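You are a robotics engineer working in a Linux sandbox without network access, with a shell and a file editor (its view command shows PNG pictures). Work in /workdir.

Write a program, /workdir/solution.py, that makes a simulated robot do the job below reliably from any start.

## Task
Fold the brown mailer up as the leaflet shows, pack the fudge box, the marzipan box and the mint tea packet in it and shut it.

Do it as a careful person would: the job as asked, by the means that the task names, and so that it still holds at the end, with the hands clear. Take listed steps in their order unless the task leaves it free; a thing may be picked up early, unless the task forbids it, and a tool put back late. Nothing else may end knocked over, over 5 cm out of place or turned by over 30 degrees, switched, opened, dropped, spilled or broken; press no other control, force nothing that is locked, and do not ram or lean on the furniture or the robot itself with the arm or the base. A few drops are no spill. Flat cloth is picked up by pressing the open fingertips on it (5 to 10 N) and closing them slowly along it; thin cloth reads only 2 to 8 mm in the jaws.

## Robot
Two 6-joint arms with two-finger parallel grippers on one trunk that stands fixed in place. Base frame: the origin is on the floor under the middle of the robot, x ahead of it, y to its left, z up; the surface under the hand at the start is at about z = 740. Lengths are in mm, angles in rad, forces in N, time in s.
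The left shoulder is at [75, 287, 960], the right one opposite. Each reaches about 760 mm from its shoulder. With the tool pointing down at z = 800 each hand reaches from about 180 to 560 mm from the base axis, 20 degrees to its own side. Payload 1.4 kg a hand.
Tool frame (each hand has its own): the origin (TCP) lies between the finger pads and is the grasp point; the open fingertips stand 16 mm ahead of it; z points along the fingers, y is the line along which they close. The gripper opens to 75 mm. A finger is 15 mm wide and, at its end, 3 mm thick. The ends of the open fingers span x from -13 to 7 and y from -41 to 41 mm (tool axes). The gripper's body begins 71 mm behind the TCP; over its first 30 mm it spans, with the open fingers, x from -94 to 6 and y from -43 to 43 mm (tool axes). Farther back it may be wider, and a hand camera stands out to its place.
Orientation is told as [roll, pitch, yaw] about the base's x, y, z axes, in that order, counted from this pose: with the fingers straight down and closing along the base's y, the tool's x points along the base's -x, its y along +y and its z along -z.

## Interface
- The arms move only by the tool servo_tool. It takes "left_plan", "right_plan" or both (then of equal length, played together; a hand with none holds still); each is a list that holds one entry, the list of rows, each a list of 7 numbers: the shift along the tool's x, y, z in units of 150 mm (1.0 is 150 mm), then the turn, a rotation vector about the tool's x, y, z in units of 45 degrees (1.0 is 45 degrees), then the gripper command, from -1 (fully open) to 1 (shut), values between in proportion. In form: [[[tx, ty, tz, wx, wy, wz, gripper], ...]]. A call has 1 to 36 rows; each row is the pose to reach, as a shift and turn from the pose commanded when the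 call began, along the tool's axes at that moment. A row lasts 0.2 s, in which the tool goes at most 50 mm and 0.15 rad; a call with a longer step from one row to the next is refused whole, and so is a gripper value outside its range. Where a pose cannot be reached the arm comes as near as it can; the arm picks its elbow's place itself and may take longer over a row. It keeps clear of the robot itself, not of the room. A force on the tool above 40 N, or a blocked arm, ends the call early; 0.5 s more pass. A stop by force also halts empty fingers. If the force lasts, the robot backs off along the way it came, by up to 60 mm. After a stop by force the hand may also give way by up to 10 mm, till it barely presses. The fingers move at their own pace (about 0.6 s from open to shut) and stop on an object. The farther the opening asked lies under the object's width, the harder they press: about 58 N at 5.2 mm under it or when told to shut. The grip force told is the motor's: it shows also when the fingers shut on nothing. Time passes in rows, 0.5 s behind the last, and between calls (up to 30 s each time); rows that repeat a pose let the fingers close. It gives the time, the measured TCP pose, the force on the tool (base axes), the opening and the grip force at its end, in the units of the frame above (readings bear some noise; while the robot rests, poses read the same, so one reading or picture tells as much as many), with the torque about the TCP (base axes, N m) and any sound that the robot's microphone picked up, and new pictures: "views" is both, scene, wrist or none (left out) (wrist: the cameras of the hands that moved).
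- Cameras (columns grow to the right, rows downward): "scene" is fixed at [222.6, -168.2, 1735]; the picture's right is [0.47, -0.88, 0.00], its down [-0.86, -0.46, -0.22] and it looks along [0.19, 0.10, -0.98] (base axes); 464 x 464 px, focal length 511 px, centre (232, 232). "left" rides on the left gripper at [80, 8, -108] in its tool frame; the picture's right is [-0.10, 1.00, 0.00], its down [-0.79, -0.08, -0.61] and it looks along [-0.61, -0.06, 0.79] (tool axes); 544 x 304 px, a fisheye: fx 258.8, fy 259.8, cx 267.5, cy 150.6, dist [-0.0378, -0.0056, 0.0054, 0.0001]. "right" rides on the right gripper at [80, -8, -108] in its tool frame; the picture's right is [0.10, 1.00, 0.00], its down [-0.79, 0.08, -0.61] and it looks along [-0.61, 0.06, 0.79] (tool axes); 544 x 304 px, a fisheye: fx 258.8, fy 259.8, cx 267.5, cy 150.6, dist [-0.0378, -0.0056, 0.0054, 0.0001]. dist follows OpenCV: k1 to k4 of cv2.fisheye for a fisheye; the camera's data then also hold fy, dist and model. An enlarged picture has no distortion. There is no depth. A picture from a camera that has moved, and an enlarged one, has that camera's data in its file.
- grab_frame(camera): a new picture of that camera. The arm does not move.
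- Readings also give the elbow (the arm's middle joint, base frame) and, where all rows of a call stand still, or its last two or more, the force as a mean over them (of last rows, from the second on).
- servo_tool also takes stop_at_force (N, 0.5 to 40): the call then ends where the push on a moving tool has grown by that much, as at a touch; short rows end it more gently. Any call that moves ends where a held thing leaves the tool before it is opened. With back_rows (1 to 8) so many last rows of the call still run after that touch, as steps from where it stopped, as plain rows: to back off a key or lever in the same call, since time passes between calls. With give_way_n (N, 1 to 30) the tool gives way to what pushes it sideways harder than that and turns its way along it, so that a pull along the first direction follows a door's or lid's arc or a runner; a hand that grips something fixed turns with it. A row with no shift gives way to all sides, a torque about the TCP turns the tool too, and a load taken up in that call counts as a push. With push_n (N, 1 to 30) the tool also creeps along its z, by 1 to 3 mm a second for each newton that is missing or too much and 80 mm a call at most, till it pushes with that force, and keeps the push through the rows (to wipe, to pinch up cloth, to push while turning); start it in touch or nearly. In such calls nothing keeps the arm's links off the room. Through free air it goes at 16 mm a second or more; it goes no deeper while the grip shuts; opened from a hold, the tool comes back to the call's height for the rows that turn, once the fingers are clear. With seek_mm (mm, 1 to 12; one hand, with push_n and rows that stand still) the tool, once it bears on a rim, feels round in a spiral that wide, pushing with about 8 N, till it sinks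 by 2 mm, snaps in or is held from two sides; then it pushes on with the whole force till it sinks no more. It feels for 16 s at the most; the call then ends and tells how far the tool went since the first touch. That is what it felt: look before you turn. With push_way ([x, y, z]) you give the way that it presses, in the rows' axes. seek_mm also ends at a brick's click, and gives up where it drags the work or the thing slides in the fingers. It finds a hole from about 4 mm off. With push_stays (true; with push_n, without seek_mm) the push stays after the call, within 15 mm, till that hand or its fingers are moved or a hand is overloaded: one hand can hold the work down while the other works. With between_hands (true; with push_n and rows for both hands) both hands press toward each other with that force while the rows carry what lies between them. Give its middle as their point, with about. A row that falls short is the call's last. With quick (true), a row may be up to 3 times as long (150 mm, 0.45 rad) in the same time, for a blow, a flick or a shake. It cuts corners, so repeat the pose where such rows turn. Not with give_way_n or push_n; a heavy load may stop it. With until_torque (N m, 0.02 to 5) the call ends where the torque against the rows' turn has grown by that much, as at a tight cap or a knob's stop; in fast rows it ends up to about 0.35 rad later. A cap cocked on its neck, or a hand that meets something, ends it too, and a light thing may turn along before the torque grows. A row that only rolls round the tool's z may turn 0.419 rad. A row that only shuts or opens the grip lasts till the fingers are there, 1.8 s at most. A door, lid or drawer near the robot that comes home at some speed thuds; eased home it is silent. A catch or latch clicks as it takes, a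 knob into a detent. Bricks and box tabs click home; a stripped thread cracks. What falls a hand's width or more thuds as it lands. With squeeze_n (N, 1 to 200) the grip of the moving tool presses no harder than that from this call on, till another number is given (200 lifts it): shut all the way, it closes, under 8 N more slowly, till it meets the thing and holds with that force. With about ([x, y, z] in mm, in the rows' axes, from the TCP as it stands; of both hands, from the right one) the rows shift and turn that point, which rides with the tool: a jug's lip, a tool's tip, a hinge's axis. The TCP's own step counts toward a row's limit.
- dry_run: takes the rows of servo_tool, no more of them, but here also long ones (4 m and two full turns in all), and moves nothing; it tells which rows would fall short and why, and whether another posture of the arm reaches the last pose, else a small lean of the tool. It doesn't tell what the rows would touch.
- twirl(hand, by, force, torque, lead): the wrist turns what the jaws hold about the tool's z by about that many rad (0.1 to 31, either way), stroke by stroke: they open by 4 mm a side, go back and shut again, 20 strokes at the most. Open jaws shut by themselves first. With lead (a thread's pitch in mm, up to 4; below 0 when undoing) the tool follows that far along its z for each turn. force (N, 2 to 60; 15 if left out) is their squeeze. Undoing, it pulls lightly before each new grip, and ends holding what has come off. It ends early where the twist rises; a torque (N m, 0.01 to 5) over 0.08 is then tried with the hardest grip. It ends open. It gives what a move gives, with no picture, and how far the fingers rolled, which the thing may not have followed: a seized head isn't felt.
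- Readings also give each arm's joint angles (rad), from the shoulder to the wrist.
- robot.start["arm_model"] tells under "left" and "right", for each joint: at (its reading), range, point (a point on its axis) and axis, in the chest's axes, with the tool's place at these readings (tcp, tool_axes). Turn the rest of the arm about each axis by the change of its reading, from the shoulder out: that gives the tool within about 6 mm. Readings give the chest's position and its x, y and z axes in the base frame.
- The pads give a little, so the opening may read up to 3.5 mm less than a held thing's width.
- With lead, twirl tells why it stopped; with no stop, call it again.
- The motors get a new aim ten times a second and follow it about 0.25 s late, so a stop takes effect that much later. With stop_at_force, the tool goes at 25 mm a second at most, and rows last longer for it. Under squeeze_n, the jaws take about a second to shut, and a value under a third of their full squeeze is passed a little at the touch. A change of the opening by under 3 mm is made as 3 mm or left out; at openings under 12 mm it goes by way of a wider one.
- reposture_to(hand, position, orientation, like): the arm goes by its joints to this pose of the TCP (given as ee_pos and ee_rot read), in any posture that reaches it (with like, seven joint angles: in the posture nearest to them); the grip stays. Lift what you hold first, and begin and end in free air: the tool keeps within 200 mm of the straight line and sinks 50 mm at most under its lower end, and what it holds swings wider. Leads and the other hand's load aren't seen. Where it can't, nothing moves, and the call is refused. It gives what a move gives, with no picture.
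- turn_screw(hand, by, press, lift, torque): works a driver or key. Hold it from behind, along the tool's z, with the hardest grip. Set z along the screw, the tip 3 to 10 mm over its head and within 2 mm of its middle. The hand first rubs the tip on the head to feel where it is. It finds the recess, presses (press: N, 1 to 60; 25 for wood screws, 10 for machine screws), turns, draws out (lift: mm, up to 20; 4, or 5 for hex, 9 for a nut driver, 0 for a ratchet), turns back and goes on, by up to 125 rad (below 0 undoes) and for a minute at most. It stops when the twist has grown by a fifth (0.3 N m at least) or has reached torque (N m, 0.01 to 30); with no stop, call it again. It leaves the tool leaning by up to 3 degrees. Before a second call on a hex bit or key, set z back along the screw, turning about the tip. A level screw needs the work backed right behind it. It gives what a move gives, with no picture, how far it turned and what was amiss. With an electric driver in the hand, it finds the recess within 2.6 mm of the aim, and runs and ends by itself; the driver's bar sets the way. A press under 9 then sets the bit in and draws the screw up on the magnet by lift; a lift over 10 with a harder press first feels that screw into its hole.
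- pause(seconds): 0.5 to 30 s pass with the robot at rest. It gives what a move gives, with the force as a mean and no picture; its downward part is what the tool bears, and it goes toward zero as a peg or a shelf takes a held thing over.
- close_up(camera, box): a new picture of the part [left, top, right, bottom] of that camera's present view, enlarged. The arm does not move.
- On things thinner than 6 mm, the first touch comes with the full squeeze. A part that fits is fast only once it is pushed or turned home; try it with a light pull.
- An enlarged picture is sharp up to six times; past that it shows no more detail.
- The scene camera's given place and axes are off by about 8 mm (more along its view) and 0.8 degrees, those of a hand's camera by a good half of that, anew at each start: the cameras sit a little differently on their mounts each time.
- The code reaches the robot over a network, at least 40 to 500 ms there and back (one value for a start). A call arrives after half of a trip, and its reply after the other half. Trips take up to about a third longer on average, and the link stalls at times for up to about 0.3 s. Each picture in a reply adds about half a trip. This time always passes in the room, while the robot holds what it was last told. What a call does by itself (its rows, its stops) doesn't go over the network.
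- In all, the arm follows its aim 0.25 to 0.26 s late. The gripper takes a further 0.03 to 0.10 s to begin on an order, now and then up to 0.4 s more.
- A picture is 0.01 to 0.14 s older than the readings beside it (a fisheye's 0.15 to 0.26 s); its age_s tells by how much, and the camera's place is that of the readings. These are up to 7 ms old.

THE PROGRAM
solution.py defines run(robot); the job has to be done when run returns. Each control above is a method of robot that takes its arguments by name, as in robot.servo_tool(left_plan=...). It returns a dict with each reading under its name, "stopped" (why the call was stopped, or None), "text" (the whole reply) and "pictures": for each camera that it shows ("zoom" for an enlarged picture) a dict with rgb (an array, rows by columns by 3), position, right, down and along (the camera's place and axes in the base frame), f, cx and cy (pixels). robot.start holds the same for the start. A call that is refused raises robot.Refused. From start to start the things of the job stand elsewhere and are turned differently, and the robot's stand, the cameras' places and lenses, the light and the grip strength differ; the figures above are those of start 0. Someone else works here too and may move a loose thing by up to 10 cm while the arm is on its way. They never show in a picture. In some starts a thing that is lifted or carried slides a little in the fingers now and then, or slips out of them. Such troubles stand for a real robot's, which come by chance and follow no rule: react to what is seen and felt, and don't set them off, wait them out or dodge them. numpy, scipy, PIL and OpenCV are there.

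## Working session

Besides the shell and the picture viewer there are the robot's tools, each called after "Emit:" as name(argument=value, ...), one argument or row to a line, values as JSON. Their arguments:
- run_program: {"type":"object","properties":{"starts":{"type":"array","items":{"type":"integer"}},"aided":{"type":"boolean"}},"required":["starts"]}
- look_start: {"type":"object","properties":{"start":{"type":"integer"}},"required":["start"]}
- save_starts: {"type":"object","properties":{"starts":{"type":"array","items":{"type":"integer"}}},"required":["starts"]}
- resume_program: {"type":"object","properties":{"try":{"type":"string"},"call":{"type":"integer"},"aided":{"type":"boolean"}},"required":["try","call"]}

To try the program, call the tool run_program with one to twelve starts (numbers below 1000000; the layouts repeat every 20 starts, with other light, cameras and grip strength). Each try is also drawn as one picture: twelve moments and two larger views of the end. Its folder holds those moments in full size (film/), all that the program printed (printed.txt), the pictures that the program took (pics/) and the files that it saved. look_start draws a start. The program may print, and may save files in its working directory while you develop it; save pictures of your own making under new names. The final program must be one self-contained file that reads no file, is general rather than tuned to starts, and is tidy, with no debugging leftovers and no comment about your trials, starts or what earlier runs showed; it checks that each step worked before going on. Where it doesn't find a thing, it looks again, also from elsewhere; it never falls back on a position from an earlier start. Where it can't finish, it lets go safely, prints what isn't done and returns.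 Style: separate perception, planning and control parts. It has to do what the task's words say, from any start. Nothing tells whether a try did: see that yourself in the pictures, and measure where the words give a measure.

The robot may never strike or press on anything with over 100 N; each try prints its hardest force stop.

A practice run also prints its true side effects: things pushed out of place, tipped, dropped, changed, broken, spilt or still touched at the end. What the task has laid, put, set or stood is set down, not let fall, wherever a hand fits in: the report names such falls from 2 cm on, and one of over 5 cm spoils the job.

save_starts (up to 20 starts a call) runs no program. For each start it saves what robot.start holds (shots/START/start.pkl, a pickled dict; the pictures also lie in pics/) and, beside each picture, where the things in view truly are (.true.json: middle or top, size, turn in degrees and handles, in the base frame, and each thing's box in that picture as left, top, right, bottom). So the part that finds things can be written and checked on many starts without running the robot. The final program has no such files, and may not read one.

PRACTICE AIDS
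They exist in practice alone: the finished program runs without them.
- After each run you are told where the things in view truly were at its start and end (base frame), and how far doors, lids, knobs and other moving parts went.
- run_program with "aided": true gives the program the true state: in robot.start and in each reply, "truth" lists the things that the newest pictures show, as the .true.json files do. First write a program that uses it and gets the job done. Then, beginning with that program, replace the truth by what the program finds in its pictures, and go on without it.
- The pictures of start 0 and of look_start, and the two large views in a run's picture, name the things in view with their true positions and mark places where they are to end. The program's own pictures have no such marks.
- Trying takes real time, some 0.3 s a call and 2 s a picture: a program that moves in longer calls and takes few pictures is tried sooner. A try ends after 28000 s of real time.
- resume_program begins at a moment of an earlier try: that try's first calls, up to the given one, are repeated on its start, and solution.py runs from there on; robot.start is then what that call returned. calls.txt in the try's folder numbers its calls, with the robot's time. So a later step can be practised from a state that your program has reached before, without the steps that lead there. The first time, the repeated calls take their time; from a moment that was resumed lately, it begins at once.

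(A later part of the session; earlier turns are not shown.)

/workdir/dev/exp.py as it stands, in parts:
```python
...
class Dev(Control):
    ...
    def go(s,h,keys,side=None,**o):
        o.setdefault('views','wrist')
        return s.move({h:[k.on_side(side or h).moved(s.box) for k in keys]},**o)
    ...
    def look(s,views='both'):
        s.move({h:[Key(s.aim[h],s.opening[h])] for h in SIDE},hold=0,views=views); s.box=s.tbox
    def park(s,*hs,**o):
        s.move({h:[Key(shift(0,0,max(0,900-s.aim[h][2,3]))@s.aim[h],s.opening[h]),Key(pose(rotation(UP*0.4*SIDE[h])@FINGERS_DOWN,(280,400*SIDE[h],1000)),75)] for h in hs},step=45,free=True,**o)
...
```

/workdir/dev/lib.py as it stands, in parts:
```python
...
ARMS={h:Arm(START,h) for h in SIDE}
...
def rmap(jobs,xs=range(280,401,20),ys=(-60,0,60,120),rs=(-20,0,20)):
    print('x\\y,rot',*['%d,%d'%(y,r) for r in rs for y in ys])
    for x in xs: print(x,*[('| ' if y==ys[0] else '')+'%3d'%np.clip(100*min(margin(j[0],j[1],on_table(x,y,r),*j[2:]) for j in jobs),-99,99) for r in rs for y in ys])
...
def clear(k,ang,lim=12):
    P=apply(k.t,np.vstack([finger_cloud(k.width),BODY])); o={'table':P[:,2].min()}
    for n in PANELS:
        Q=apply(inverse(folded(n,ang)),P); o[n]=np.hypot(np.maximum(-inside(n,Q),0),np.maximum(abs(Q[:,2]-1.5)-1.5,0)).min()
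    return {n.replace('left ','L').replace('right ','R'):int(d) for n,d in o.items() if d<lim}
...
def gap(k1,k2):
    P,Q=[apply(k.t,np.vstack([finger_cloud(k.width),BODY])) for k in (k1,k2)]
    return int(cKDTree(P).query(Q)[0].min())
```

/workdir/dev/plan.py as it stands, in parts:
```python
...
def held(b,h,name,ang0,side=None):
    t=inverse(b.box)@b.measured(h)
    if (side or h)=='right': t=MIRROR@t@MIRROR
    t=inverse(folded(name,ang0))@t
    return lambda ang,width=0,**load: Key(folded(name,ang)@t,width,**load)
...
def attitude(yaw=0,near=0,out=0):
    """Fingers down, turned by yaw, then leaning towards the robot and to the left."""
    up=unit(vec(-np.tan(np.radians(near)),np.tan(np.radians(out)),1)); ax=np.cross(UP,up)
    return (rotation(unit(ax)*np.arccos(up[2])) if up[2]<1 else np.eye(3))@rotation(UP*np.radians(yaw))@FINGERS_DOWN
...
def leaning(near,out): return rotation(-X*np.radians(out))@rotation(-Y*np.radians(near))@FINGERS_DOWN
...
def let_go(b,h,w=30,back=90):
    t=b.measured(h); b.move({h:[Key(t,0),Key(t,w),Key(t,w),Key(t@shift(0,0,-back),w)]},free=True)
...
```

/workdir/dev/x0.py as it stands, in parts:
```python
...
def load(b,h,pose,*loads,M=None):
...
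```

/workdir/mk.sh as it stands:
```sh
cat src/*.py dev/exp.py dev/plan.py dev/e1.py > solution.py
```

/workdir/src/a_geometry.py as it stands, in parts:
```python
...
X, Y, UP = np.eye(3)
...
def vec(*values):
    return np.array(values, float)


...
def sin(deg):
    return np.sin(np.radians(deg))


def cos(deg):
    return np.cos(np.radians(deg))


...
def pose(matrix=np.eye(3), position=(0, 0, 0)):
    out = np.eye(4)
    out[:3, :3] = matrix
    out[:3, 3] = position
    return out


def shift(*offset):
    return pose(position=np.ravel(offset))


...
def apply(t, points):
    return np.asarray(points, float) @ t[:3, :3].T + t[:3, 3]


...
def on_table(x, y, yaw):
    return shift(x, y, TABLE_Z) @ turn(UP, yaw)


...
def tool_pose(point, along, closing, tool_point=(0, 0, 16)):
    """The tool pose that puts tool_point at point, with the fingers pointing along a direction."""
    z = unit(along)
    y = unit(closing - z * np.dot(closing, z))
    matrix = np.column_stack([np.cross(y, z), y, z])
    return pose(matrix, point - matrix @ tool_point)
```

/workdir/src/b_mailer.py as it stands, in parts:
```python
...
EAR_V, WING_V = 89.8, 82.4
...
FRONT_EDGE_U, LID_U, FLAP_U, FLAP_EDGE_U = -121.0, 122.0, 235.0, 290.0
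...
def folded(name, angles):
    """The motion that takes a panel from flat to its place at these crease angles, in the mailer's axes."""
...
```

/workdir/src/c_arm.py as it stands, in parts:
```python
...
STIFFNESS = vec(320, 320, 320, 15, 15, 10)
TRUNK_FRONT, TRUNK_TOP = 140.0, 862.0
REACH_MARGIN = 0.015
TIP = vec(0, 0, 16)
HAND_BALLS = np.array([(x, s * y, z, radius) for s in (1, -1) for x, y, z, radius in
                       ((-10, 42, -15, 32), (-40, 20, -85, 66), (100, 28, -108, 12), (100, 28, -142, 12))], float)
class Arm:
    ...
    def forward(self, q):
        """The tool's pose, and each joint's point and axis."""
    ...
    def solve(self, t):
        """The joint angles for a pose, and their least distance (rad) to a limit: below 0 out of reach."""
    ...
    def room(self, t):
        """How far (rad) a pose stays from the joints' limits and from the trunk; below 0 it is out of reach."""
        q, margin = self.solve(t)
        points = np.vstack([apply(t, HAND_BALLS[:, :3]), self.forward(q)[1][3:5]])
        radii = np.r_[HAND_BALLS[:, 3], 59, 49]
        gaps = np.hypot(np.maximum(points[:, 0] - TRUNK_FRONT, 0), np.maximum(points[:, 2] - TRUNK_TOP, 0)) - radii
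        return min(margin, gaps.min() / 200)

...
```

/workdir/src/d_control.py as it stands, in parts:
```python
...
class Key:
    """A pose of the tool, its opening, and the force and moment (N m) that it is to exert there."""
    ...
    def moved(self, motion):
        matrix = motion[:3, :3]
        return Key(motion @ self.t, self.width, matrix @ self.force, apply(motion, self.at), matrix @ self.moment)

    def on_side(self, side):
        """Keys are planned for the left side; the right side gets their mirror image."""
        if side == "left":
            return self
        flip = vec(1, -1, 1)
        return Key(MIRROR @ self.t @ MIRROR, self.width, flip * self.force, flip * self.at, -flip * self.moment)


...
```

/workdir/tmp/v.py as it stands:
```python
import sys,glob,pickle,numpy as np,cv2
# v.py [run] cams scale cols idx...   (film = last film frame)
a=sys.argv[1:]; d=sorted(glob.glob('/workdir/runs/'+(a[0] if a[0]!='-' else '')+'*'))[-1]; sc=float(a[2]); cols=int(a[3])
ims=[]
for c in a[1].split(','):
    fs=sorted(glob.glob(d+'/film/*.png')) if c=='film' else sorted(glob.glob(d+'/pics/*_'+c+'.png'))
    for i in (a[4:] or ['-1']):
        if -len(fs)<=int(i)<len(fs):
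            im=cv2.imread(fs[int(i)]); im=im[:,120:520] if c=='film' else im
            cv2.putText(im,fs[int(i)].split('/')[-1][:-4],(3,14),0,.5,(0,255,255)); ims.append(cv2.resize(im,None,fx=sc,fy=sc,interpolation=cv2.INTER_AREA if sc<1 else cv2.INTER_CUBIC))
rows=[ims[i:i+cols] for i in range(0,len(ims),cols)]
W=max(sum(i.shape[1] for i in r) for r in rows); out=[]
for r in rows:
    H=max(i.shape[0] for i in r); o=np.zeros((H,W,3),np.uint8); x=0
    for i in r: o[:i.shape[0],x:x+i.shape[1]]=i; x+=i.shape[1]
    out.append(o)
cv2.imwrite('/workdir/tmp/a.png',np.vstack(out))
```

```bash
cd /workdir && ./lg "" 150
```

```text
resume 0.4 074_
167 L[-61 86 75] r1 F[4 0 -4] w30/0 R[-57 -94 69] r1 F[0 0 -3] w30/0 M[379 28 741]-15 t0
168 L[-189 335 244] r1 F[-4 -3 -2] w75/0 R[15 -441 242] r1 F[-4 0 -3] w75/0 M[379 28 741]-15 t0
169 L[-190 334 244] r1 F[-4 -3 -3] w75/0 R[14 -440 242] r1 F[-5 1 -2] w75/0 M[379 28 741]-15 t0 fudge room 0.8686778534876307
170 L[136 256 41] r1 F[0 0 2] w66/0 M[379 28 741]-15 t0
171 L[140 257 3] r1 F[-6 -1 1] w66/0 M[379 28 741]-15 t0
172 L[141 256 2] r1 F[-1 0 4] w41/12 M[379 28 741]-15 t0
173 L[-18 49 54] r1 F[-6 1 0] w41/12 M[379 28 741]-15 t0
174 L[-18 49 5] r1 F[-1 0 4] w41/12 M[381 33 741]-17 t0
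175 L[-17 48 6] r1 F[0 -1 0] w48/0 M[380 37 741]-19 t0
176 L[-49 48 106] r1 F[1 0 -4] w48/0 M[380 37 741]-19 t0 [390.0, 77.0, 752.0] [-2.1 50.2 12] 88.0
177 L[-191 336 243] r1 F[-3 -3 -1] w75/0 M[380 37 741]-19 t0 mint room 0.48419121681563815
178 R[211 -180 42] r1 F[-8 -5 2] w68/0 M[380 37 741]-19 t0
179 R[213 -180 6] r1 F[0 1 3] w68/0 M[380 37 741]-19 t0
180 R[213 -181 4] r0 F[3 2 2] w43/11 M[380 37 741]-19 t0
181 R[-17 -47 55] r1 F[0 -1 1] w43/11 M[380 37 741]-19 t0
182 R[-16 -47 8] r1 F[-3 -2 7] w43/10 M[374 27 741]-17 t0
183 R[-16 -46 7] r1 F[-1 0 3] w50/0 M[372 25 741]-16 t0
184 R[-49 -46 106] r1 F[1 0 -3] w50/0 M[372 25 741]-16 t0 [370.0, -15.0, 752.0] [2.4 -43.9 12] 269.0 marzipan room 0.5026786037352963
185 R[87 -267 44] r1 F[-4 -2 2] w60/0 M[372 25 741]-16 t0
186 R[92 -264 5] r1 F[-2 0 2] w60/0 M[372 25 741]-16 t0
187 R[93 -263 5] r0 F[-1 0 0] w36/13 M[372 25 741]-16 t0
188 R[-14 2 57] r1 F[0 0 2] w36/13 M[372 25 741]-16 t0
189 R[-14 -1 19] r1 F[-4 -3 26] w37/11 M[372 25 741]-16 t0
190 R[-14 1 24] r0 F[0 4 2] w42/0 M[373 27 741]-16 t0
191 R[-47 4 107] r1 F[1 2 -4] w42/0 M[373 27 741]-16 t0 [380.0, 31.0, 752.0] [0.2 3.2 12] 91.0
192 R[17 -439 242] r1 F[-4 1 -4] w75/0 M[373 27 741]-16 t0
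193 L[-191 335 243] r0 F[0 0 -0] w75/0 R[17 -439 242] r1 F[-5 1 -2] w75/0 M[373 27 741]-16 t0
```

```bash
cd /workdir && cat >> dev/plan.py <<'E'
def side_hold_key(w,back=0,N=0,u=-5,z=32):
    R=leaning(47,0); return Key(pose(R,vec(u,89.7,z)-R@TIP)@shift(0,0,-back),w,force=(0,0,-N),at=(u,90,60))
def hold_side(b,h,goal=None,N=18):
    b.go(h,[side_hold_key(40,130),side_hold_key(40,65)],free=True,views='none',step=40); b.go(h,[side_hold_key(40)],step=15,views='none'); b.go(h,[side_hold_key(0)],hold=4); b.box=b.tbox
    H=held(b,h,'base',{})
    if goal is not None: b.box=goal; b.go(h,[H({})],step=15); b.box=b.tbox; H=held(b,h,'base',{})
    b.go(h,[H({},force=(0,0,-N),at=(-5,90,60))]); b.box=b.tbox
TRAY={'back':90}
def flap_grip(w,lid,flap,back=0,spin=25,v=35,depth=27,M=0,F=0):
    A={**TRAY,'lid':lid,'flap':flap}; t=folded('flap',A)@tool_pose(vec(FLAP_U+depth,v,1.5),vec(-cos(spin),-sin(spin),0),-UP)
    L=folded('lid',A); return Key(t@shift(0,0,-back),w,force=-L[:3,2]*F,at=apply(L,(FLAP_U,v,1.5)),moment=(0,-M,0))
def fold_flap(b,h):
    l=b.ang.get('lid',0); f=b.ang.get('flap',0)
    b.go(h,[flap_grip(40,l,f,110),flap_grip(40,l,f,50)],free=True,views='none',step=40); b.go(h,[flap_grip(40,l,f)],step=15,views='none'); b.go(h,[flap_grip(0,l,f)],hold=4)
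    K=lambda l,f,M,F: flap_grip(0,l,f,M=M,F=F)
    b.go(h,[K(-10,30,.3,4),K(-25,70,.4,6)]); b.go(h,[K(-45,105,.55,7),K(-60,132,.65,8)],hold=25)
    b.go(h,[K(-30,95,.25,2),K(-5,72,0,-2)]); let_go(b,h,36,70); b.box=b.tbox
def vee_key(name,A,spot,R,w,M=0,gap=0):
    """Tip of the front finger on a panel's outer face."""
    F=folded(name,A); P=apply(F,(*spot,-gap)); cx=6 if R[2,0]<0 else -7; s=1 if R[0,1]<0 else -1
    return Key(pose(R,P-R@vec(cx,s*w/2,16)),w,force=F[:3,2]*M,at=P)
def flap_squeeze(f0,l=0):
    R=attitude(-90,0,15); K=lambda f,w,F,**k: vee_key('flap',{**TRAY,'lid':l,'flap':f},(FLAP_U+40,25),R,w,F,**k)
    out=[K(f0,50,0,gap=40),K(f0,50,0,gap=3),K(90,48,6),K(105,46,9),K(120,41,10),K(135,34,8),K(150,26,5),K(160,10,0),K(160,0,0)]
    for k in out[2:4]: k.force=k.force+vec(2,0,0)
    return out
def wing_sweep(l=0,lean=58):
    R=attitude(-90,0,lean); K=lambda a,w,F,**k: vee_key('left wing',{**TRAY,'lid':l,'left wing':a},(186,WING_V+40),R,w,F,**k)
    return [K(0,50,0,gap=25),K(0,50,0,gap=5),K(25,50,2),K(50,50,3),K(75,50,4),K(95,48,5),K(115,44,5),K(135,36,4),K(150,26,2),K(160,12,0)]
E
python3 - <<'E'
exec(open('/workdir/dev/lib.py').read())
A={'back':90,'front':90,**{s+n:90 for s in('left ','right ') for n in('front ear','back ear','outer','top','inner')}}
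k=side_hold_key(0).on_side('right')
for l,f in((0,0),(-25,70),(-60,132),(-5,72)):
    g=flap_grip(0,l,f); print(l,f,clear(g,{**A,'lid':l,'flap':f}),gap(g,k),g.t[:3,1])
kw=dict(xs=(330,360,390),ys=(-60,0,60,120),rs=(-15,0,15))
rmap([('left',[flap_grip(0,l,f,b) for l,f,b in((0,0,110),(-60,132,0),(-5,72,70))])],**kw)
rmap([('left',flap_squeeze(72))],**kw)
rmap([('left',wing_sweep())],**kw)
rmap([('right',[side_hold_key(40,130),side_hold_key(0)])],**kw)
for g,a in zip(wing_sweep(),(0,0,25,50,75,95,115,135,150,160)): print(a,clear(g,{**A,'flap':103,'left wing':a}))
for g,a in zip(flap_squeeze(72),(72,72,90,105,120,135,150,160,160)): print(a,clear(g,{**A,'flap':a}),gap(g,k))
E
```

```text
0 0 {'flap': 0} 102 [ 1.  0. -0.]
-25 70 {'flap': 0} 55 [0.71 0.   0.71]
-60 132 {'flap': 0} 29 [0.31 0.   0.95]
-5 72 {'flap': 0} 35 [0.39 0.   0.92]
x\y,rot -60,-15 0,-15 60,-15 120,-15 -60,0 0,0 60,0 120,0 -60,15 0,15 60,15 120,15
330 | -49 -27 -21 -24 |  -1   2   0  -6 |  19  19  15   8
360 | -98 -48 -47 -39 | -25  -8  -7 -12 |  12  14  11   5
390 | -99 -99 -66 -52 | -66 -31 -21 -23 |   0   6   5   0
x\y,rot -60,-15 0,-15 60,-15 120,-15 -60,0 0,0 60,0 120,0 -60,15 0,15 60,15 120,15
330 | -39   3  12  15 |  -5  15  22  23 |  13  25  30  30
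360 | -85 -18   3   8 | -47   4  14  17 |  -9  17  24  26
390 | -99 -56 -12   0 | -95 -21   4  10 | -55   4  16  20
x\y,rot -60,-15 0,-15 60,-15 120,-15 -60,0 0,0 60,0 120,0 -60,15 0,15 60,15 120,15
330 |  50  33   9 -13 |  58  52  43  12 |  61  57  54  44
360 |  37  18  -2 -24 |  57  52  43  15 |  70  61  54  49
390 |  -4  -7 -34 -48 |  56  51  44  17 |  69  60  54  49
x\y,rot -60,-15 0,-15 60,-15 120,-15 -60,0 0,0 60,0 120,0 -60,15 0,15 60,15 120,15
330 | -99 -99 -99 -99 | -99 -99 -99 -99 |  18  33  53  76
360 |  46  53  45  40 |  34  55  77  75 |  22  37  56  78
390 |  53  68  58  51 |  37  57  80  78 |  28  42  60  82
0 {}
0 {'Lwing': 0}
25 {'Lwing': 0}
50 {'Lwing': 0}
75 {'lid': 11, 'Lwing': 0}
95 {'lid': 6, 'flap': 4, 'Lwing': 0}
115 {'lid': 5, 'flap': 0, 'Lwing': 0}
135 {'lid': 5, 'flap': 0, 'Lwing': 0}
150 {'lid': 3, 'flap': 0, 'Lwing': 0}
160 {'lid': 0, 'flap': 0, 'Lwing': 0}
72 {} 91
72 {'flap': 2} 68
90 {'lid': 6, 'flap': 0} 59
105 {'lid': 5, 'flap': 0} 55
120 {'lid': 4, 'flap': 0} 52
135 {'lid': 3, 'flap': 0} 51
150 {'lid': 3, 'flap': 0} 52
160 {'lid': 0, 'flap': 0} 54
160 {'lid': 4, 'flap': 0} 54
```

```bash
cd /workdir && python3 - <<'E'
import re
s=open('dev/plan.py').read()
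s=s.replace("R=attitude(-90,0,lean); K=lambda a,w,F,**k: vee_key('left wing'","R=attitude(90,0,lean); K=lambda a,w,F,**k: vee_key('left wing'")
open('dev/plan.py','w').write(s)
exec(open('/workdir/dev/lib.py').read())
A={'back':90,'front':90,**{s+n:90 for s in('left ','right ') for n in('front ear','back ear','outer','top','inner')}}
kw=dict(xs=(330,360,390),ys=(-60,0,60,120),rs=(-15,0,15))
for lean in (50,60): rmap([('left',wing_sweep(0,lean))],**kw)
for g,a in zip(wing_sweep(),(0,0,25,50,75,95,115,135,150,160)): print(a,clear(g,{**A,'flap':103,'left wing':a}),end='')
print()
B=on_table(350,30,0)
for sp in (0,15,25,40):
    print(sp,[np.degrees(ARMS['left'].solve(B@flap_grip(0,l,f,b,spin=sp).t)[0]).round().tolist() for l,f,b in((0,0,110),(-60,132,0))])
for sp in (10,40): rmap([('left',[flap_grip(0,l,f,b,spin=sp) for l,f,b in((0,0,70),(-60,132,0),(-5,72,70))])],**kw)
E
```

```text
x\y,rot -60,-15 0,-15 60,-15 120,-15 -60,0 0,0 60,0 120,0 -60,15 0,15 60,15 120,15
330 |  22  39  22   5 | -14   7  33  42 | -49 -30  -3  28
360 |  27  25   8 -10 | -10  10  35  35 | -45 -26  -2  26
390 |   0   0 -23 -41 |  -6  13  36  27 | -41 -23  -1  24
x\y,rot -60,-15 0,-15 60,-15 120,-15 -60,0 0,0 60,0 120,0 -60,15 0,15 60,15 120,15
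330 |  21  31   9 -12 | -22   3  37  30 | -57 -38  -8  32
360 |  26  16  -7 -38 | -17   6  38  24 | -53 -34  -7  28
390 |  -4 -17 -39 -73 | -14   9  39  15 | -50 -32  -6  25
0 {}0 {'Lwing': 0}25 {'Lwing': 0}50 {'Lwing': 0}75 {'lid': 11, 'Lwing': 0}95 {'lid': 6, 'Lwing': 0}115 {'lid': 5, 'Lwing': 0}135 {'lid': 5, 'flap': 8, 'Lwing': 0}150 {'lid': 3, 'flap': 5, 'Lwing': 0}160 {'lid': 0, 'flap': 5, 'Lwing': 0}
0 [[39.0, 51.0, 14.0, 116.0, 90.0, -51.0], [48.0, 36.0, 126.0, -46.0, 135.0, -71.0]]
15 [[30.0, 40.0, 27.0, 105.0, 77.0, -59.0], [44.0, 33.0, 137.0, -60.0, 116.0, -76.0]]
25 [[23.0, 26.0, 53.0, 90.0, 67.0, -64.0], [39.0, 32.0, 142.0, -67.0, 102.0, -79.0]]
40 [[13.0, 17.0, 73.0, 79.0, 51.0, -73.0], [30.0, 33.0, 145.0, -74.0, 79.0, -81.0]]
x\y,rot -60,-15 0,-15 60,-15 120,-15 -60,0 0,0 60,0 120,0 -60,15 0,15 60,15 120,15
330 | -91 -37 -11  -6 | -53 -13  -2   1 | -29  -1   5   7
360 | -99 -60 -27 -14 | -97 -33 -11  -5 | -57 -13  -1   2
390 | -99 -99 -48 -32 | -99 -73 -36 -16 | -99 -34 -12  -5
x\y,rot -60,-15 0,-15 60,-15 120,-15 -60,0 0,0 60,0 120,0 -60,15 0,15 60,15 120,15
330 |  19  13   3  -8 |  28  11   1   0 |  33  19   4  -3
360 |   3   2  -5 -17 |  33  17   7   4 |  38  24   8  -1
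390 | -37 -20 -21 -31 |  35  25  15   6 |  43  29  13   4
```

```bash
cd /workdir && sed -i 's/back=0,spin=25,v=35,depth=27/back=0,spin=40,v=35,depth=27/' dev/plan.py && python3 - <<'E'
exec(open('/workdir/dev/lib.py').read())
A={'back':90,'front':90,**{s+n:90 for s in('left ','right ') for n in('front ear','back ear','outer','top','inner')}}
k=side_hold_key(0).on_side('right')
for l,f in((0,0),(-25,70),(-45,105),(-60,132),(-5,72)):
    g=flap_grip(0,l,f); print(l,f,clear(g,{**A,'lid':l,'flap':f},20),gap(g,k))
E
cat > dev/e1.py <<'E'
def main(b):
    b.look(); hold_side(b,'right',on_table(352,30,3)); fold_flap(b,'left'); b.look()
    K=flap_squeeze(b.ang['flap'],b.ang.get('lid',0))
    b.go('left',K[:1],free=True); b.go('left',K[1:2],step=12)
    for k in K[2:-1]: b.go('left',[k],step=10)
    b.go('left',K[-1:],hold=25)
    b.go('left',[K[5],K[3],K[3].moved(shift(0,0,50))]); b.look()
E
sh mk.sh
```

```text
0 0 {'flap': 0} 103
-25 70 {'flap': 0} 81
-45 105 {'flap': 0} 59
-60 132 {'lid': 14, 'flap': 0} 59
-5 72 {'flap': 0} 65
```

Emit:
resume_program(
  try="075_start5",
  call=193,
  aided=true,
)

```text
start 5: the program ran to its end; ended at 471 s after 3 calls; force stops 0; side effects: mint tea was dropped, not set down; mint tea packet was let fall 9 cm into its place; picture: runs/076_start5/film.png
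truly, at the start (base frame, mm): brown mailer middle [386.0, 24.0, 741.0], turned -97.0 degrees; fudge box middle [598.0, 234.0, 749.0], turned -13.0 degrees; brown mailer inside top [390.0, 23.0, 743.0], turned -97.0 degrees; marzipan box middle [415.0, -254.0, 749.0], turned -15.0 degrees; mint tea packet middle [544.0, -218.0, 749.0], turned 103.0 degrees; waste strainer middle [361.0, 481.0, 765.0], turned -90.0 degrees; waste bowl middle [361.0, 571.0, 780.0], turned -90.0 degrees; brown mailer right inner wall middle [362.0, -169.0, 741.0], turned to 0.0 degrees (shut 90.0, open 0.0); brown mailer right front ear middle [283.0, -80.0, 741.0], turned to -0.0 degrees (shut 90.0, open 0.0); brown mailer right wall top middle [366.0, -135.0, 741.0], turned to 0.0 degrees (shut 90.0, open 0.0); brown mailer right outer wall middle [370.0, -100.0, 741.0], turned to -0.0 degrees (shut 90.0, open 0.0); thumb screw middle [451.0, 481.0, 779.0], turned -90.0 degrees; brown mailer right back ear middle [460.0, -103.0, 741.0], turned to 0.0 degrees (shut 90.0, open 0.0); waste gasket middle [451.0, 571.0, 765.0], turned -90.0 degrees; brown mailer front wall middle [297.0, 35.0, 741.0], turned to 0.0 degrees (shut 90.0, open 0.0); long slat middle [461.0, -353.0, 770.0], turned -180.0 degrees
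truly, at the end (base frame, mm): brown mailer middle [382.0, 35.0, 741.0], turned -107.0 degrees; fudge box middle [391.0, 76.0, 752.0], turned -15.0 degrees; brown mailer inside top [385.0, 34.0, 743.0], turned -107.0 degrees; marzipan box middle [415.0, -254.0, 749.0], turned -15.0 degrees; mint tea packet middle [507.0, -183.0, 749.0], turned 115.0 degrees; brown mailer right wall top middle [355.0, -51.0, 805.0], turned to 81.8 degrees (shut 90.0, open 0.0); brown mailer right inner wall middle [356.0, -48.0, 774.0], turned to 97.5 degrees (shut 90.0, open 0.0); brown mailer right outer wall middle [354.0, -54.0, 773.0], turned to 89.6 degrees (shut 90.0, open 0.0); brown mailer front wall middle [325.0, 53.0, 773.0], turned to 89.3 degrees (shut 90.0, open 0.0); brown mailer right lid wing middle [409.0, -84.0, 863.0], turned to 0.3 degrees (shut 90.0, open 0.0); brown mailer lid middle [441.0, 16.0, 862.0], turned to -1.5 degrees (shut 90.0, open 0.0); brown mailer back wall middle [438.0, 17.0, 773.0], turned to 89.4 degrees (shut 90.0, open 0.0); brown mailer left wall top middle [409.0, 121.0, 805.0], turned to 80.4 degrees (shut 90.0, open 0.0); brown mailer left inner wall middle [407.0, 117.0, 775.0], turned to 98.9 degrees (shut 90.0, open 0.0); brown mailer left outer wall middle [410.0, 124.0, 773.0], turned to 89.6 degrees (shut 90.0, open 0.0); brown mailer tuck flap middle [444.0, 15.0, 947.0], turned to -0.0 degrees (shut 90.0, open 0.0)
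truly, parts that move: brown mailer right inner wall turns from 90 (shut) to 0 (open) degrees: 0 at the start, 0 to 97.5 on the way, 97.5 at the end; brown mailer right front ear turns from 90 (shut) to 0 (open) degrees: -0 at the start, -0 to 89.5 on the way, 89.5 at the end; brown mailer right wall top turns from 90 (shut) to 0 (open) degrees: 0 at the start, 0 to 81.8 on the way, 81.8 at the end; brown mailer right outer wall turns from 90 (shut) to 0 (open) degrees: -0 at the start, -0 to 89.6 on the way, 89.6 at the end; brown mailer right back ear turns from 90 (shut) to 0 (open) degrees: 0 at the start, 0 to 0 on the way, 0 at the end; brown mailer front wall turns from 90 (shut) to 0 (open) degrees: 0 at the start, 0 to 89.3 on the way, 89.3 at the end; brown mailer left front ear turns from 90 (shut) to 0 (open) degrees: 89.5 at the start, 89.5 to 89.5 on the way, 89.5 at the end; brown mailer left wall top turns from 90 (shut) to 0 (open) degrees: 80.3 at the start, 80.3 to 80.4 on the way, 80.4 at the end
```

```bash
cd /workdir && ./lg "" 150; python3 tmp/v.py - film .7 4 4 5 6 7 8 9 10 11
```

```text
resume 139.9 075_
194 L[-203 321 243] r0 F[1 0 -1] w75/0 R[-46 -437 280] r1 F[3 1 2] w75/0 Lout=90 M[382 35 741]-17 t0
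195 R[-58 -91 84] r1 F[0 -6 1] w40/0 Lin=99 M[382 35 741]-17 t0 Rin=98 Rout=90 Rtop=82 back=89 front=89
196 R[-49 -88 67] r0 F[0 0 3] w40/0 M[382 35 741]-17 t0 {'right hand out of re': "row 2 (row 2: the arm would meet the robot's body; short by 10.0 mm
```

```bash
cd /workdir && cat runs/076*/printed.txt | head; ls runs/076*; paste <(sed -n '165,196p' runs/075*/calls.txt) <(sed -n '165,196p' runs/076*/calls.txt); head -3 runs/076*/calls.txt
```

```text
calls.txt
film
film.png
log.txt
pics
printed.txt
rec.pkl
solution.py
state2.pkl
165 402.1 s servo_tool	165 402.1 s servo_tool
166 402.9 s servo_tool	166 402.9 s servo_tool
167 403.8 s servo_tool	167 403.8 s servo_tool
168 406.8 s servo_tool	168 406.8 s servo_tool
169 407.6 s servo_tool	169 407.6 s servo_tool
170 410.9 s servo_tool	170 410.9 s servo_tool
171 412.4 s servo_tool	171 412.4 s servo_tool
172 416.0 s servo_tool	172 416.0 s servo_tool
173 419.8 s servo_tool	173 419.8 s servo_tool
174 421.6 s servo_tool	174 421.6 s servo_tool
175 423.9 s servo_tool	175 423.9 s servo_tool
176 425.4 s servo_tool	176 425.4 s servo_tool
177 428.1 s servo_tool	177 428.1 s servo_tool
178 431.3 s servo_tool	178 431.3 s servo_tool
179 432.9 s servo_tool	179 432.9 s servo_tool
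180 436.3 s servo_tool	180 436.3 s servo_tool
181 440.7 s servo_tool	181 438.7 s servo_tool
182 442.5 s servo_tool	182 440.5 s servo_tool
183 443.9 s servo_tool	183 442.1 s servo_tool
184 445.4 s servo_tool	184 443.6 s servo_tool
185 448.4 s servo_tool	185 446.7 s servo_tool
186 450.0 s servo_tool	186 448.3 s servo_tool
187 453.6 s servo_tool	187 453.6 s servo_tool
188 457.4 s servo_tool	188 457.4 s servo_tool
189 459.7 s servo_tool	189 459.2 s servo_tool
190 462.4 s servo_tool	190 460.8 s servo_tool
191 463.9 s servo_tool	191 462.4 s servo_tool
192 467.1 s servo_tool	192 465.1 s servo_tool
193 467.9 s servo_tool	193 465.9 s servo_tool
	194 466.7 s servo_tool
	195 470.2 s servo_tool
	196 471.2 s servo_tool
1 2.2 s servo_tool
2 6.2 s servo_tool
3 7.6 s servo_tool
```

View /workdir/tmp/a.png

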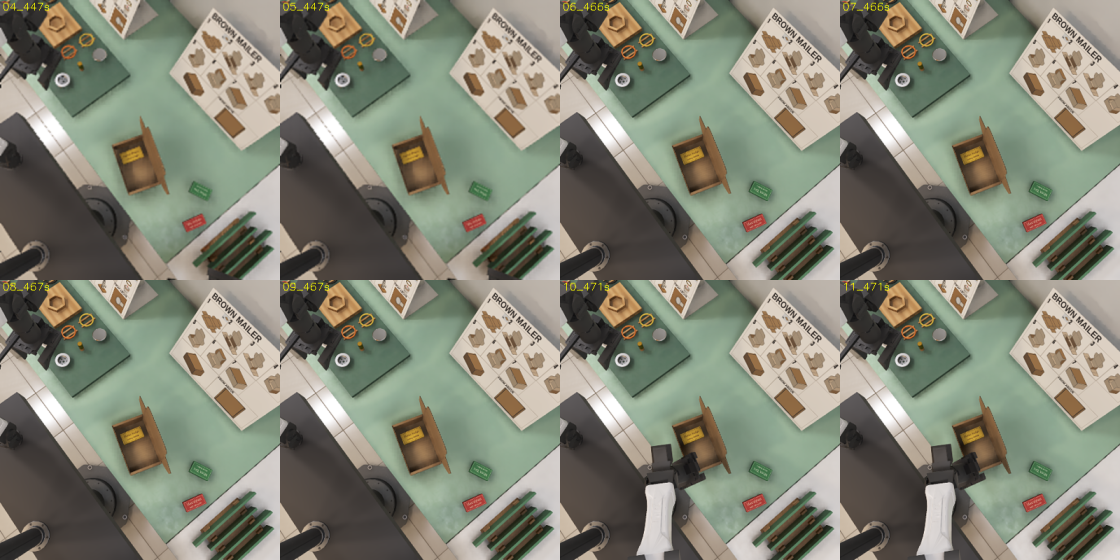

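```bash
cd /workdir && python3 - <<'E'
exec(open('/workdir/dev/lib.py').read())
B=on_table(382,35,-17); a=ARMS['right']
for back in (65,20,10,0):
    t=side_hold_key(40,back).on_side('right').moved(B).t; q,m=a.solve(t)
    P=np.vstack([apply(t, HAND_BALLS[:, :3]), a.forward(q)[1][3:5]]); r=np.r_[HAND_BALLS[:,3],59,49]
    print(back,a.room(t),(np.hypot(np.maximum(P[:,0]-TRUNK_FRONT,0),np.maximum(P[:,2]-TRUNK_TOP,0))-r).round())
print(P.round())
s,rec=pickle.load(open('runs/076_start5/rec.pkl','rb'))
print(rec[-1]['text'][:900])
E
```

```text
65 -0.06 [131.  71.  10. -12. 106.  61.  -7. -12. 135.  96.]
20 0.005469144625085392 [162.  94.  41.  17. 138.  82.  25.   1. 116. 100.]
10 0.040438995782564574 [169. 100.  48.  24. 145.  88.  32.   8. 113. 103.]
0 0.07540884694004375 [176. 106.  55.  31. 152.  95.  39.  15. 110. 106.]
[[348.  -5. 800.]
 [312. -17. 870.]
 [207.  24. 783.]
 [183.  31. 807.]
 [324. -85. 800.]
 [301. -55. 870.]
 [191. -30. 783.]
 [167. -22. 807.]
 [239. -38. 999.]
 [273.  12. 941.]]
clock: 471.2
left_ee_pos: [281.5, 401.4, 998.7]
left_ee_rot: [0.003, 0.0, 0.409]
left_wrist_force: [0.5, 0.0, 1.2]
left_wrist_torque: [0.0, 0.0, -0.01]
left_width: 74.9
left_finger_force: 0.0
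left_joint angles: [-0.424, 0.061, 0.0, 1.689, 1.393, 1.574, -0.016]
left_elbow: [93.1, 315.0, 1223.9]
right_ee_pos: [301.4, -31.9, 820.5]
right_ee_rot: [-0.063, -0.597, -0.245]
right_wrist_force: [-0.4, 0.0, 2.8]
right_wrist_torque: [0.04, 0.1, -0.04]
right_width: 39.8
right_finger_force: 0.1
right_joint angles: [0.997, 0.429, 0.0, 1.991, 0.574, 2.155, 1.216]
right_elbow: [130.0, -191.2, 1199.8]
right hand out of reach, approached as far as the arm can: row 2 (row 2: the arm would meet the robot's body; short by 10.0 mm and 0.0 rad)
right joints allow a turn about the tool's z of: [0.698, -3.491]
chest position: [0.0, 0.1, 960.2]
chest axes: [[1.0, 0.0, 0.0], [0.0, 1.0, 0.0], [0.0, 0.0, 1.0]]
stops
```

```bash
cd /workdir && python3 - <<'E'
s=open('dev/plan.py').read()
s=s.replace("return Key(pose(R,vec(u,89.7,z)-R@TIP)@shift(0,0,-back),w,force=(0,0,-N),at=(u,90,60))","return Key(pose(R,vec(u,89.7,z+back)-R@TIP),w,force=(0,0,-N),at=(u,90,60))")
s=s.replace("[side_hold_key(40,130),side_hold_key(40,65)]","[side_hold_key(40,130),side_hold_key(40,55)]").replace("N=0,u=-5,z=32","N=0,u=5,z=36")
open('dev/plan.py','w').write(s)
s=open('src/c_arm.py').read()
s=s.replace("TRUNK_FRONT, TRUNK_TOP = 140.0, 862.0","TRUNK_FRONT, TRUNK_TOP = 146.0, 868.0")
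open('src/c_arm.py','w').write(s)
E
cat > dev/e1.py <<'E'
def main(b):
    b.look(); b.park('left'); hold_side(b,'right',on_table(362,30,3)); fold_flap(b,'left'); b.look()
    K=flap_squeeze(b.ang['flap'],b.ang.get('lid',0))
    b.go('left',K[:1],free=True); b.go('left',K[1:2],step=12)
    for k in K[2:-1]: b.go('left',[k],step=10)
    b.go('left',K[-1:],hold=25)
    b.go('left',[K[5],K[3],K[3].moved(shift(0,0,50))]); b.look()
E
sh mk.sh
```

```text
(no output)
```

Emit:
resume_program(
  try="074_start5",
  call=166,
  aided=true,
)

```text
start 5: the program ran to its end; ended at 457 s after 27 calls; force stops 0; side effects: gift box right side is still touched; gift box right inner is still touched; picture: runs/077_start5/film.png
truly, at the start (base frame, mm): brown mailer middle [386.0, 24.0, 741.0], turned -97.0 degrees; fudge box middle [598.0, 234.0, 749.0], turned -13.0 degrees; brown mailer inside top [390.0, 23.0, 743.0], turned -97.0 degrees; marzipan box middle [415.0, -254.0, 749.0], turned -15.0 degrees; mint tea packet middle [544.0, -218.0, 749.0], turned 103.0 degrees; waste strainer middle [361.0, 481.0, 765.0], turned -90.0 degrees; waste bowl middle [361.0, 571.0, 780.0], turned -90.0 degrees; brown mailer right inner wall middle [362.0, -169.0, 741.0], turned to 0.0 degrees (shut 90.0, open 0.0); brown mailer right front ear middle [283.0, -80.0, 741.0], turned to -0.0 degrees (shut 90.0, open 0.0); brown mailer right wall top middle [366.0, -135.0, 741.0], turned to 0.0 degrees (shut 90.0, open 0.0); brown mailer right outer wall middle [370.0, -100.0, 741.0], turned to -0.0 degrees (shut 90.0, open 0.0); thumb screw middle [451.0, 481.0, 779.0], turned -90.0 degrees; brown mailer right back ear middle [460.0, -103.0, 741.0],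 turned to 0.0 degrees (shut 90.0, open 0.0); waste gasket middle [451.0, 571.0, 765.0], turned -90.0 degrees; brown mailer front wall middle [297.0, 35.0, 741.0], turned to 0.0 degrees (shut 90.0, open 0.0); long slat middle [461.0, -353.0, 770.0], turned -180.0 degrees
truly, at the end (base frame, mm): brown mailer middle [369.0, 33.0, 742.0], turned -89.0 degrees; fudge box middle [598.0, 234.0, 749.0], turned -13.0 degrees; brown mailer inside top [373.0, 33.0, 743.0], turned -89.0 degrees; marzipan box middle [415.0, -254.0, 749.0], turned -15.0 degrees; mint tea packet middle [544.0, -218.0, 749.0], turned 103.0 degrees; brown mailer right inner wall middle [371.0, -54.0, 774.0], turned to 98.3 degrees (shut 90.0, open 0.0); brown mailer right outer wall middle [371.0, -61.0, 773.0], turned to 89.7 degrees (shut 90.0, open 0.0); brown mailer right wall top middle [371.0, -58.0, 805.0], turned to 82.1 degrees (shut 90.0, open 0.0); brown mailer right front ear middle [338.0, -58.0, 772.0], turned to 89.5 degrees (shut 90.0, open 0.0); brown mailer tuck flap middle [435.0, 33.0, 916.0], turned to 103.6 degrees (shut 90.0, open 0.0); brown mailer front wall middle [310.0, 32.0, 773.0], turned to 89.4 degrees (shut 90.0, open 0.0); brown mailer right lid wing middle [447.0, -72.0, 860.0], turned to 0.3 degrees (shut 90.0, open 0.0); brown mailer back wall middle [428.0, 33.0, 773.0], turned to 90.3 degrees (shut 90.0, open 0.0); brown mailer lid middle [446.0, 34.0, 859.0], turned to -18.1 degrees (shut 90.0, open 0.0); brown mailer left lid wing middle [444.0, 139.0, 860.0], turned to -0.7 degrees (shut 90.0, open 0.0); brown mailer left inner wall middle [368.0, 119.0, 775.0], turned to 98.9 degrees (shut 90.0, open 0.0)
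truly, parts that move: brown mailer right inner wall turns from 90 (shut) to 0 (open) degrees: 0 at the start, 0 to 98.5 on the way, 98.3 at the end; brown mailer right front ear turns from 90 (shut) to 0 (open) degrees: -0 at the start, -0 to 89.5 on the way, 89.5 at the end; brown mailer right wall top turns from 90 (shut) to 0 (open) degrees: 0 at the start, 0 to 82.1 on the way, 82.1 at the end; brown mailer right outer wall turns from 90 (shut) to 0 (open) degrees: -0 at the start, -0 to 89.8 on the way, 89.7 at the end; brown mailer right back ear turns from 90 (shut) to 0 (open) degrees: 0 at the start, 0 to 89.5 on the way, 89.5 at the end; brown mailer front wall turns from 90 (shut) to 0 (open) degrees: 0 at the start, 0 to 89.4 on the way, 89.4 at the end; brown mailer left front ear turns from 90 (shut) to 0 (open) degrees: 89.5 at the start, 89.5 to 89.5 on the way, 89.5 at the end; brown mailer left wall top turns from 90 (shut) to 0 (open) degrees: 80.3 at the start, 80.3 to 80.3 on the way, 80.3 at the end
```

```bash
cd /workdir && ./lg "" 150; python3 tmp/v.py - film .7 4 4 5 6 7 8 9 10 11
```

```text
resume 0.4 074_
167 L[-61 86 75] r1 F[3 -1 -4] w30/0 R[-57 -92 71] r1 F[-1 -4 1] w30/0 M[379 28 741]-15 t0
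168 L[-189 336 243] r1 F[-3 -3 -3] w75/0 M[379 28 741]-15 t0
169 R[1 -93 89] r1 F[0 1 2] w40/0 M[379 28 741]-15 t0
170 R[5 -89 35] r1 F[-1 0 3] w40/0 M[379 28 741]-15 t0
171 R[4 -89 34] r1 F[0 0 4] w9/51 M[381 31 742]-15 t0
172 R[7 -90 34] r2 F[1 5 1] w9/52 M[368 34 743]1 t1
173 R[2 -95 29] r10 F[-4 -1 23] w9/53 M[368 34 742]1 t0
174 L[59 69 239] r1 F[4 -1 2] w40/0 M[368 34 742]1 t0
175 L[60 35 204] r1 F[0 0 1] w40/0 M[368 34 742]1 t0
176 L[62 35 204] r1 F[5 -1 6] w2/52 M[369 34 742]1 t0
177 L[93 37 188] r4 F[-1 0 4] w2/52 M[369 34 742]1 t0 back=85 flap=67 lid=-17
178 L[135 39 131] r5 F[3 -2 6] w2/53 M[368 34 741]2 t0 back=88 flap=130 lid=-55
179 L[47 35 188] r1 F[5 -5 -1] w2/52 M[369 34 741]1 t0 back=91 flap=72 lid=-5
180 L[0 82 210] r1 F[3 -3 -2] w36/0 M[369 34 742]1 t0 lid=-17
181 L[-1 82 209] r1 F[1 -2 1] w36/0 R[2 -96 29] r10 F[-2 1 19] w9/52 M[369 34 742]1 t0
182 L[113 20 228] r1 F[-9 5 -4] w50/0 M[369 33 742]1 t0
183 L[82 19 196] r1 F[7 -3 3] w50/0 M[369 33 742]1 t0 flap=80
184 L[74 20 178] r2 F[9 -5 4] w47/0 M[369 33 742]1 t0 flap=105 lid=-15
185 L[75 20 167] r2 F[8 -4 4] w47/0 M[369 33 741]1 t0 flap=123
186 L[75 20 156] r2 F[8 -4 4] w41/0 M[369 33 741]1 t0 flap=139
187 L[82 20 150] r1 F[3 -2 4] w34/0 M[369 33 741]1 t0 flap=148 lid=-20
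188 L[84 19 146] r1 F[2 -1 6] w25/1 M[369 33 741]1 t0 flap=163
189 L[66 19 144] r0 F[-1 1 1] w10/3 row 3 (left hand): the held thing lef M[369 33 741]1 t0 flap=172 lid=-6
190 R[2 -95 30] r10 F[2 2 10] w9/52 L[67 19 144] r2 F[-9 4 -2] w10/3 M[369 33 742]1 t0
191 L[59 19 144] r2 F[5 -2 6] w7/37 M[369 33 741]1 t0 lid=-1
192 L[85 17 222] r1 F[-9 6 -4] w46/0 M[369 33 742]1 t0 flap=104 lid=-18
193 L[84 18 222] r1 F[-10 6 -4] w46/0 R[1 -96 30] r10 F[2 2 12] w9/52 M[369 33 742]1 t0
```

View /workdir/tmp/a.png

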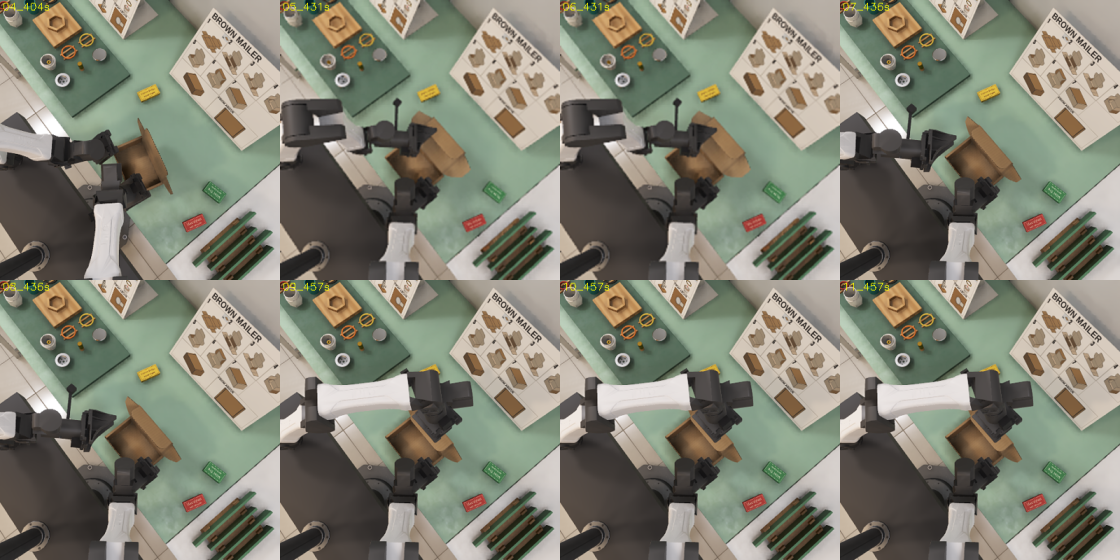

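```bash
cd /workdir && cat >> dev/plan.py <<'E'
def fold_wing(b,h):
    K=wing_sweep(b.ang.get('lid',0))
    b.go(h,[K[0].moved(shift(0,60,130)),K[0].moved(shift(0,40,0)),K[0]],free=True,views='none')
    b.go(h,K[1:4],step=12); b.go(h,K[4:6],step=12); b.go(h,K[6:8],step=12); b.go(h,K[8:9],step=12); b.go(h,K[9:],step=12,hold=25)
    b.go(h,[K[7],K[5],K[5].moved(shift(0,50,10))]); b.box=b.tbox
E
cat > dev/e1.py <<'E'
def main(b):
    b.look(); b.park('left'); fold_wing(b,'left'); b.look()
    b.park('left'); let_go(b,'right',40,50); b.park('right'); b.look()
    hold_side(b,'left'); fold_wing(b,'right'); b.park('right'); let_go(b,'left',40,50);  b.park('left'); b.look()
E
sh mk.sh
```

```text
(no output)
```

Emit:
resume_program(
  try="077_start5",
  call=193,
  aided=true,
)

```text
start 5: the program ran to its end; ended at 528 s after 29 calls; force stops 0; side effects: none; picture: runs/078_start5/film.png
truly, at the start (base frame, mm): brown mailer middle [386.0, 24.0, 741.0], turned -97.0 degrees; fudge box middle [598.0, 234.0, 749.0], turned -13.0 degrees; brown mailer inside top [390.0, 23.0, 743.0], turned -97.0 degrees; marzipan box middle [415.0, -254.0, 749.0], turned -15.0 degrees; mint tea packet middle [544.0, -218.0, 749.0], turned 103.0 degrees; waste strainer middle [361.0, 481.0, 765.0], turned -90.0 degrees; waste bowl middle [361.0, 571.0, 780.0], turned -90.0 degrees; brown mailer right inner wall middle [362.0, -169.0, 741.0], turned to 0.0 degrees (shut 90.0, open 0.0); brown mailer right front ear middle [283.0, -80.0, 741.0], turned to -0.0 degrees (shut 90.0, open 0.0); brown mailer right wall top middle [366.0, -135.0, 741.0], turned to 0.0 degrees (shut 90.0, open 0.0); brown mailer right outer wall middle [370.0, -100.0, 741.0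], turned to -0.0 degrees (shut 90.0, open 0.0); thumb screw middle [451.0, 481.0, 779.0], turned -90.0 degrees; brown mailer right back ear middle [460.0, -103.0, 741.0], turned to 0.0 degrees (shut 90.0, open 0.0); waste gasket middle [451.0, 571.0, 765.0], turned -90.0 degrees; brown mailer front wall middle [297.0, 35.0, 741.0], turned to 0.0 degrees (shut 90.0, open 0.0); long slat middle [461.0, -353.0, 770.0], turned -180.0 degrees
truly, at the end (base frame, mm): brown mailer middle [374.0, 32.0, 741.0], turned -88.0 degrees; fudge box middle [598.0, 234.0, 749.0], turned -13.0 degrees; brown mailer inside top [378.0, 32.0, 743.0], turned -88.0 degrees; marzipan box middle [415.0, -254.0, 749.0], turned -15.0 degrees; mint tea packet middle [544.0, -218.0, 749.0], turned 103.0 degrees; waste strainer middle [361.0, 481.0, 765.0], turned -90.0 degrees; thumb screw middle [451.0, 481.0, 779.0], turned -90.0 degrees; waste bowl middle [361.0, 571.0, 780.0], turned -90.0 degrees; short slat middle [461.0, -393.0, 770.0], turned -180.0 degrees; long slat middle [461.0, -433.0, 770.0], turned -180.0 degrees; long slat middle [461.0, -353.0, 770.0], turned -180.0 degrees; short slat middle [461.0, -473.0, 770.0], turned -180.0 degrees; slat stand middle [461.0, -413.0, 752.0], turned -90.0 degrees; brown mailer left lid wing middle [436.0, 140.0, 862.0], turned to 10.8 degrees (shut 90.0, open 0.0); waste gasket middle [451.0, 571.0, 765.0], turned -90.0 degrees; brown mailer left wall top middle [371.0, 122.0, 805.0], turned to 80.9 degrees (shut 90.0, open 0.0)
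truly, parts that move: brown mailer right inner wall turns from 90 (shut) to 0 (open) degrees: 0 at the start, 0 to 98.5 on the way, 98.3 at the end; brown mailer right front ear turns from 90 (shut) to 0 (open) degrees: -0 at the start, -0 to 90 on the way, 89.5 at the end; brown mailer right wall top turns from 90 (shut) to 0 (open) degrees: 0 at the start, 0 to 82.5 on the way, 80.9 at the end; brown mailer right outer wall turns from 90 (shut) to 0 (open) degrees: -0 at the start, -0 to 90.4 on the way, 89.6 at the end; brown mailer right back ear turns from 90 (shut) to 0 (open) degrees: 0 at the start, 0 to 0 on the way, 0 at the end; brown mailer front wall turns from 90 (shut) to 0 (open) degrees: 0 at the start, 0 to 89.5 on the way, 89.5 at the end; brown mailer left front ear turns from 90 (shut) to 0 (open) degrees: 89.5 at the start, 89.5 to 89.9 on the way, 89.5 at the end; brown mailer left wall top turns from 90 (shut) to 0 (open) degrees: 80.3 at the start, 80.3 to 81.2 on the way, 80.9 at the end
```

```bash
cd /workdir && ./lg "" 150; python3 tmp/v.py - film .7 4 4 5 6 7 8 9 10 11
```

```text
resume 0.3 077_
194 L[84 18 222] r1 F[-8 5 -5] w46/0 R[1 -96 30] r10 F[1 2 12] w9/51 M[369 33 742]1 t0
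195 L[-82 368 243] r1 F[-1 0 -2] w75/0 M[369 33 742]1 t0
196 L[127 120 119] r1 F[7 2 -3] w50/0 M[369 32 742]1 t0
197 L[76 108 138] r2 F[8 5 -2] w50/0 Lwing=13 M[369 32 744]1 t1 lid=2
198 L[77 80 144] r3 F[10 8 -2] w49/0 Lwing=16 M[369 32 745]1 t2 flap=98 lid=5
199 L[77 53 145] r1 F[-2 3 3] w36/0 Lwing=20 M[368 31 744]1 t1
200 L[77 45 142] r1 F[0 1 3] w26/0 Lwing=14 M[368 31 742]1 t1
201 L[72 42 139] r1 F[-1 1 2] w12/0 M[368 31 742]1 t0
202 L[69 126 156] r1 F[-3 -2 1] w48/0 M[364 31 741]3 t0 lid=-3
203 L[78 125 156] r1 F[-2 -2 2] w48/0 R[1 -94 30] r9 F[-2 0 15] w9/52 M[364 31 741]3 t0
204 L[-63 371 243] r1 F[5 1 3] w75/0 M[364 31 741]3 t0 lid=-6
205 R[-34 -96 60] r1 F[1 -1 -3] w40/0 M[364 31 741]3 t0
206 R[-104 -429 243] r1 F[-5 2 -2] w75/0 Lwing=11 M[364 31 741]3 t0
207 L[-63 372 243] r1 F[4 1 1] w75/0 R[-105 -428 244] r1 F[-4 2 -3] w75/0 M[364 31 741]3 t0
208 L[3 92 89] r2 F[0 1 4] w40/0 M[364 31 741]3 t0
209 L[5 90 34] r1 F[0 0 3] w40/0 M[364 31 741]3 t0 flap=104
210 L[5 89 34] r1 F[0 1 5] w9/52 M[363 32 742]3 t0
211 L[13 90 30] r12 F[-3 -1 18] w9/52 M[375 32 741]3 t0
212 R[113 -118 122] r2 F[7 -1 -3] w50/0 M[375 32 741]3 t0
213 R[61 -106 135] r2 F[8 -4 -3] w50/0 M[374 32 742]2 t1 Rwing=50 lid=2
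214 R[49 -74 141] r1 F[1 -2 -2] w47/0 M[374 32 742]2 t0 Rwing=108 flap=99 lid=-9
215 R[56 -49 143] r1 F[-6 -3 2] w36/0 M[374 32 742]2 t0 Rwing=141
216 R[59 -44 142] r1 F[-5 -3 1] w26/1 M[374 32 742]2 t0 Rwing=154
217 R[57 -41 141] r1 F[2 -2 1] w11/0 M[374 32 742]2 t0 Rwing=170 lid=-2
218 R[52 -123 151] r1 F[-3 1 -2] w48/0 M[374 32 741]2 t0 Rwing=100
219 R[-107 -424 248] r1 F[4 -1 2] w75/0 M[374 32 741]2 t0 lid=-12
220 L[-29 90 66] r1 F[1 0 -4] w40/0 M[374 32 741]2 t0
221 L[-82 373 243] r1 F[-4 -2 -2] w75/0 M[374 32 741]2 t0
222 L[-83 372 243] r1 F[-5 -2 -2] w75/0 R[-107 -425 247] r1 F[4 -1 2] w75/0 M[374 32 741]2 t0
```

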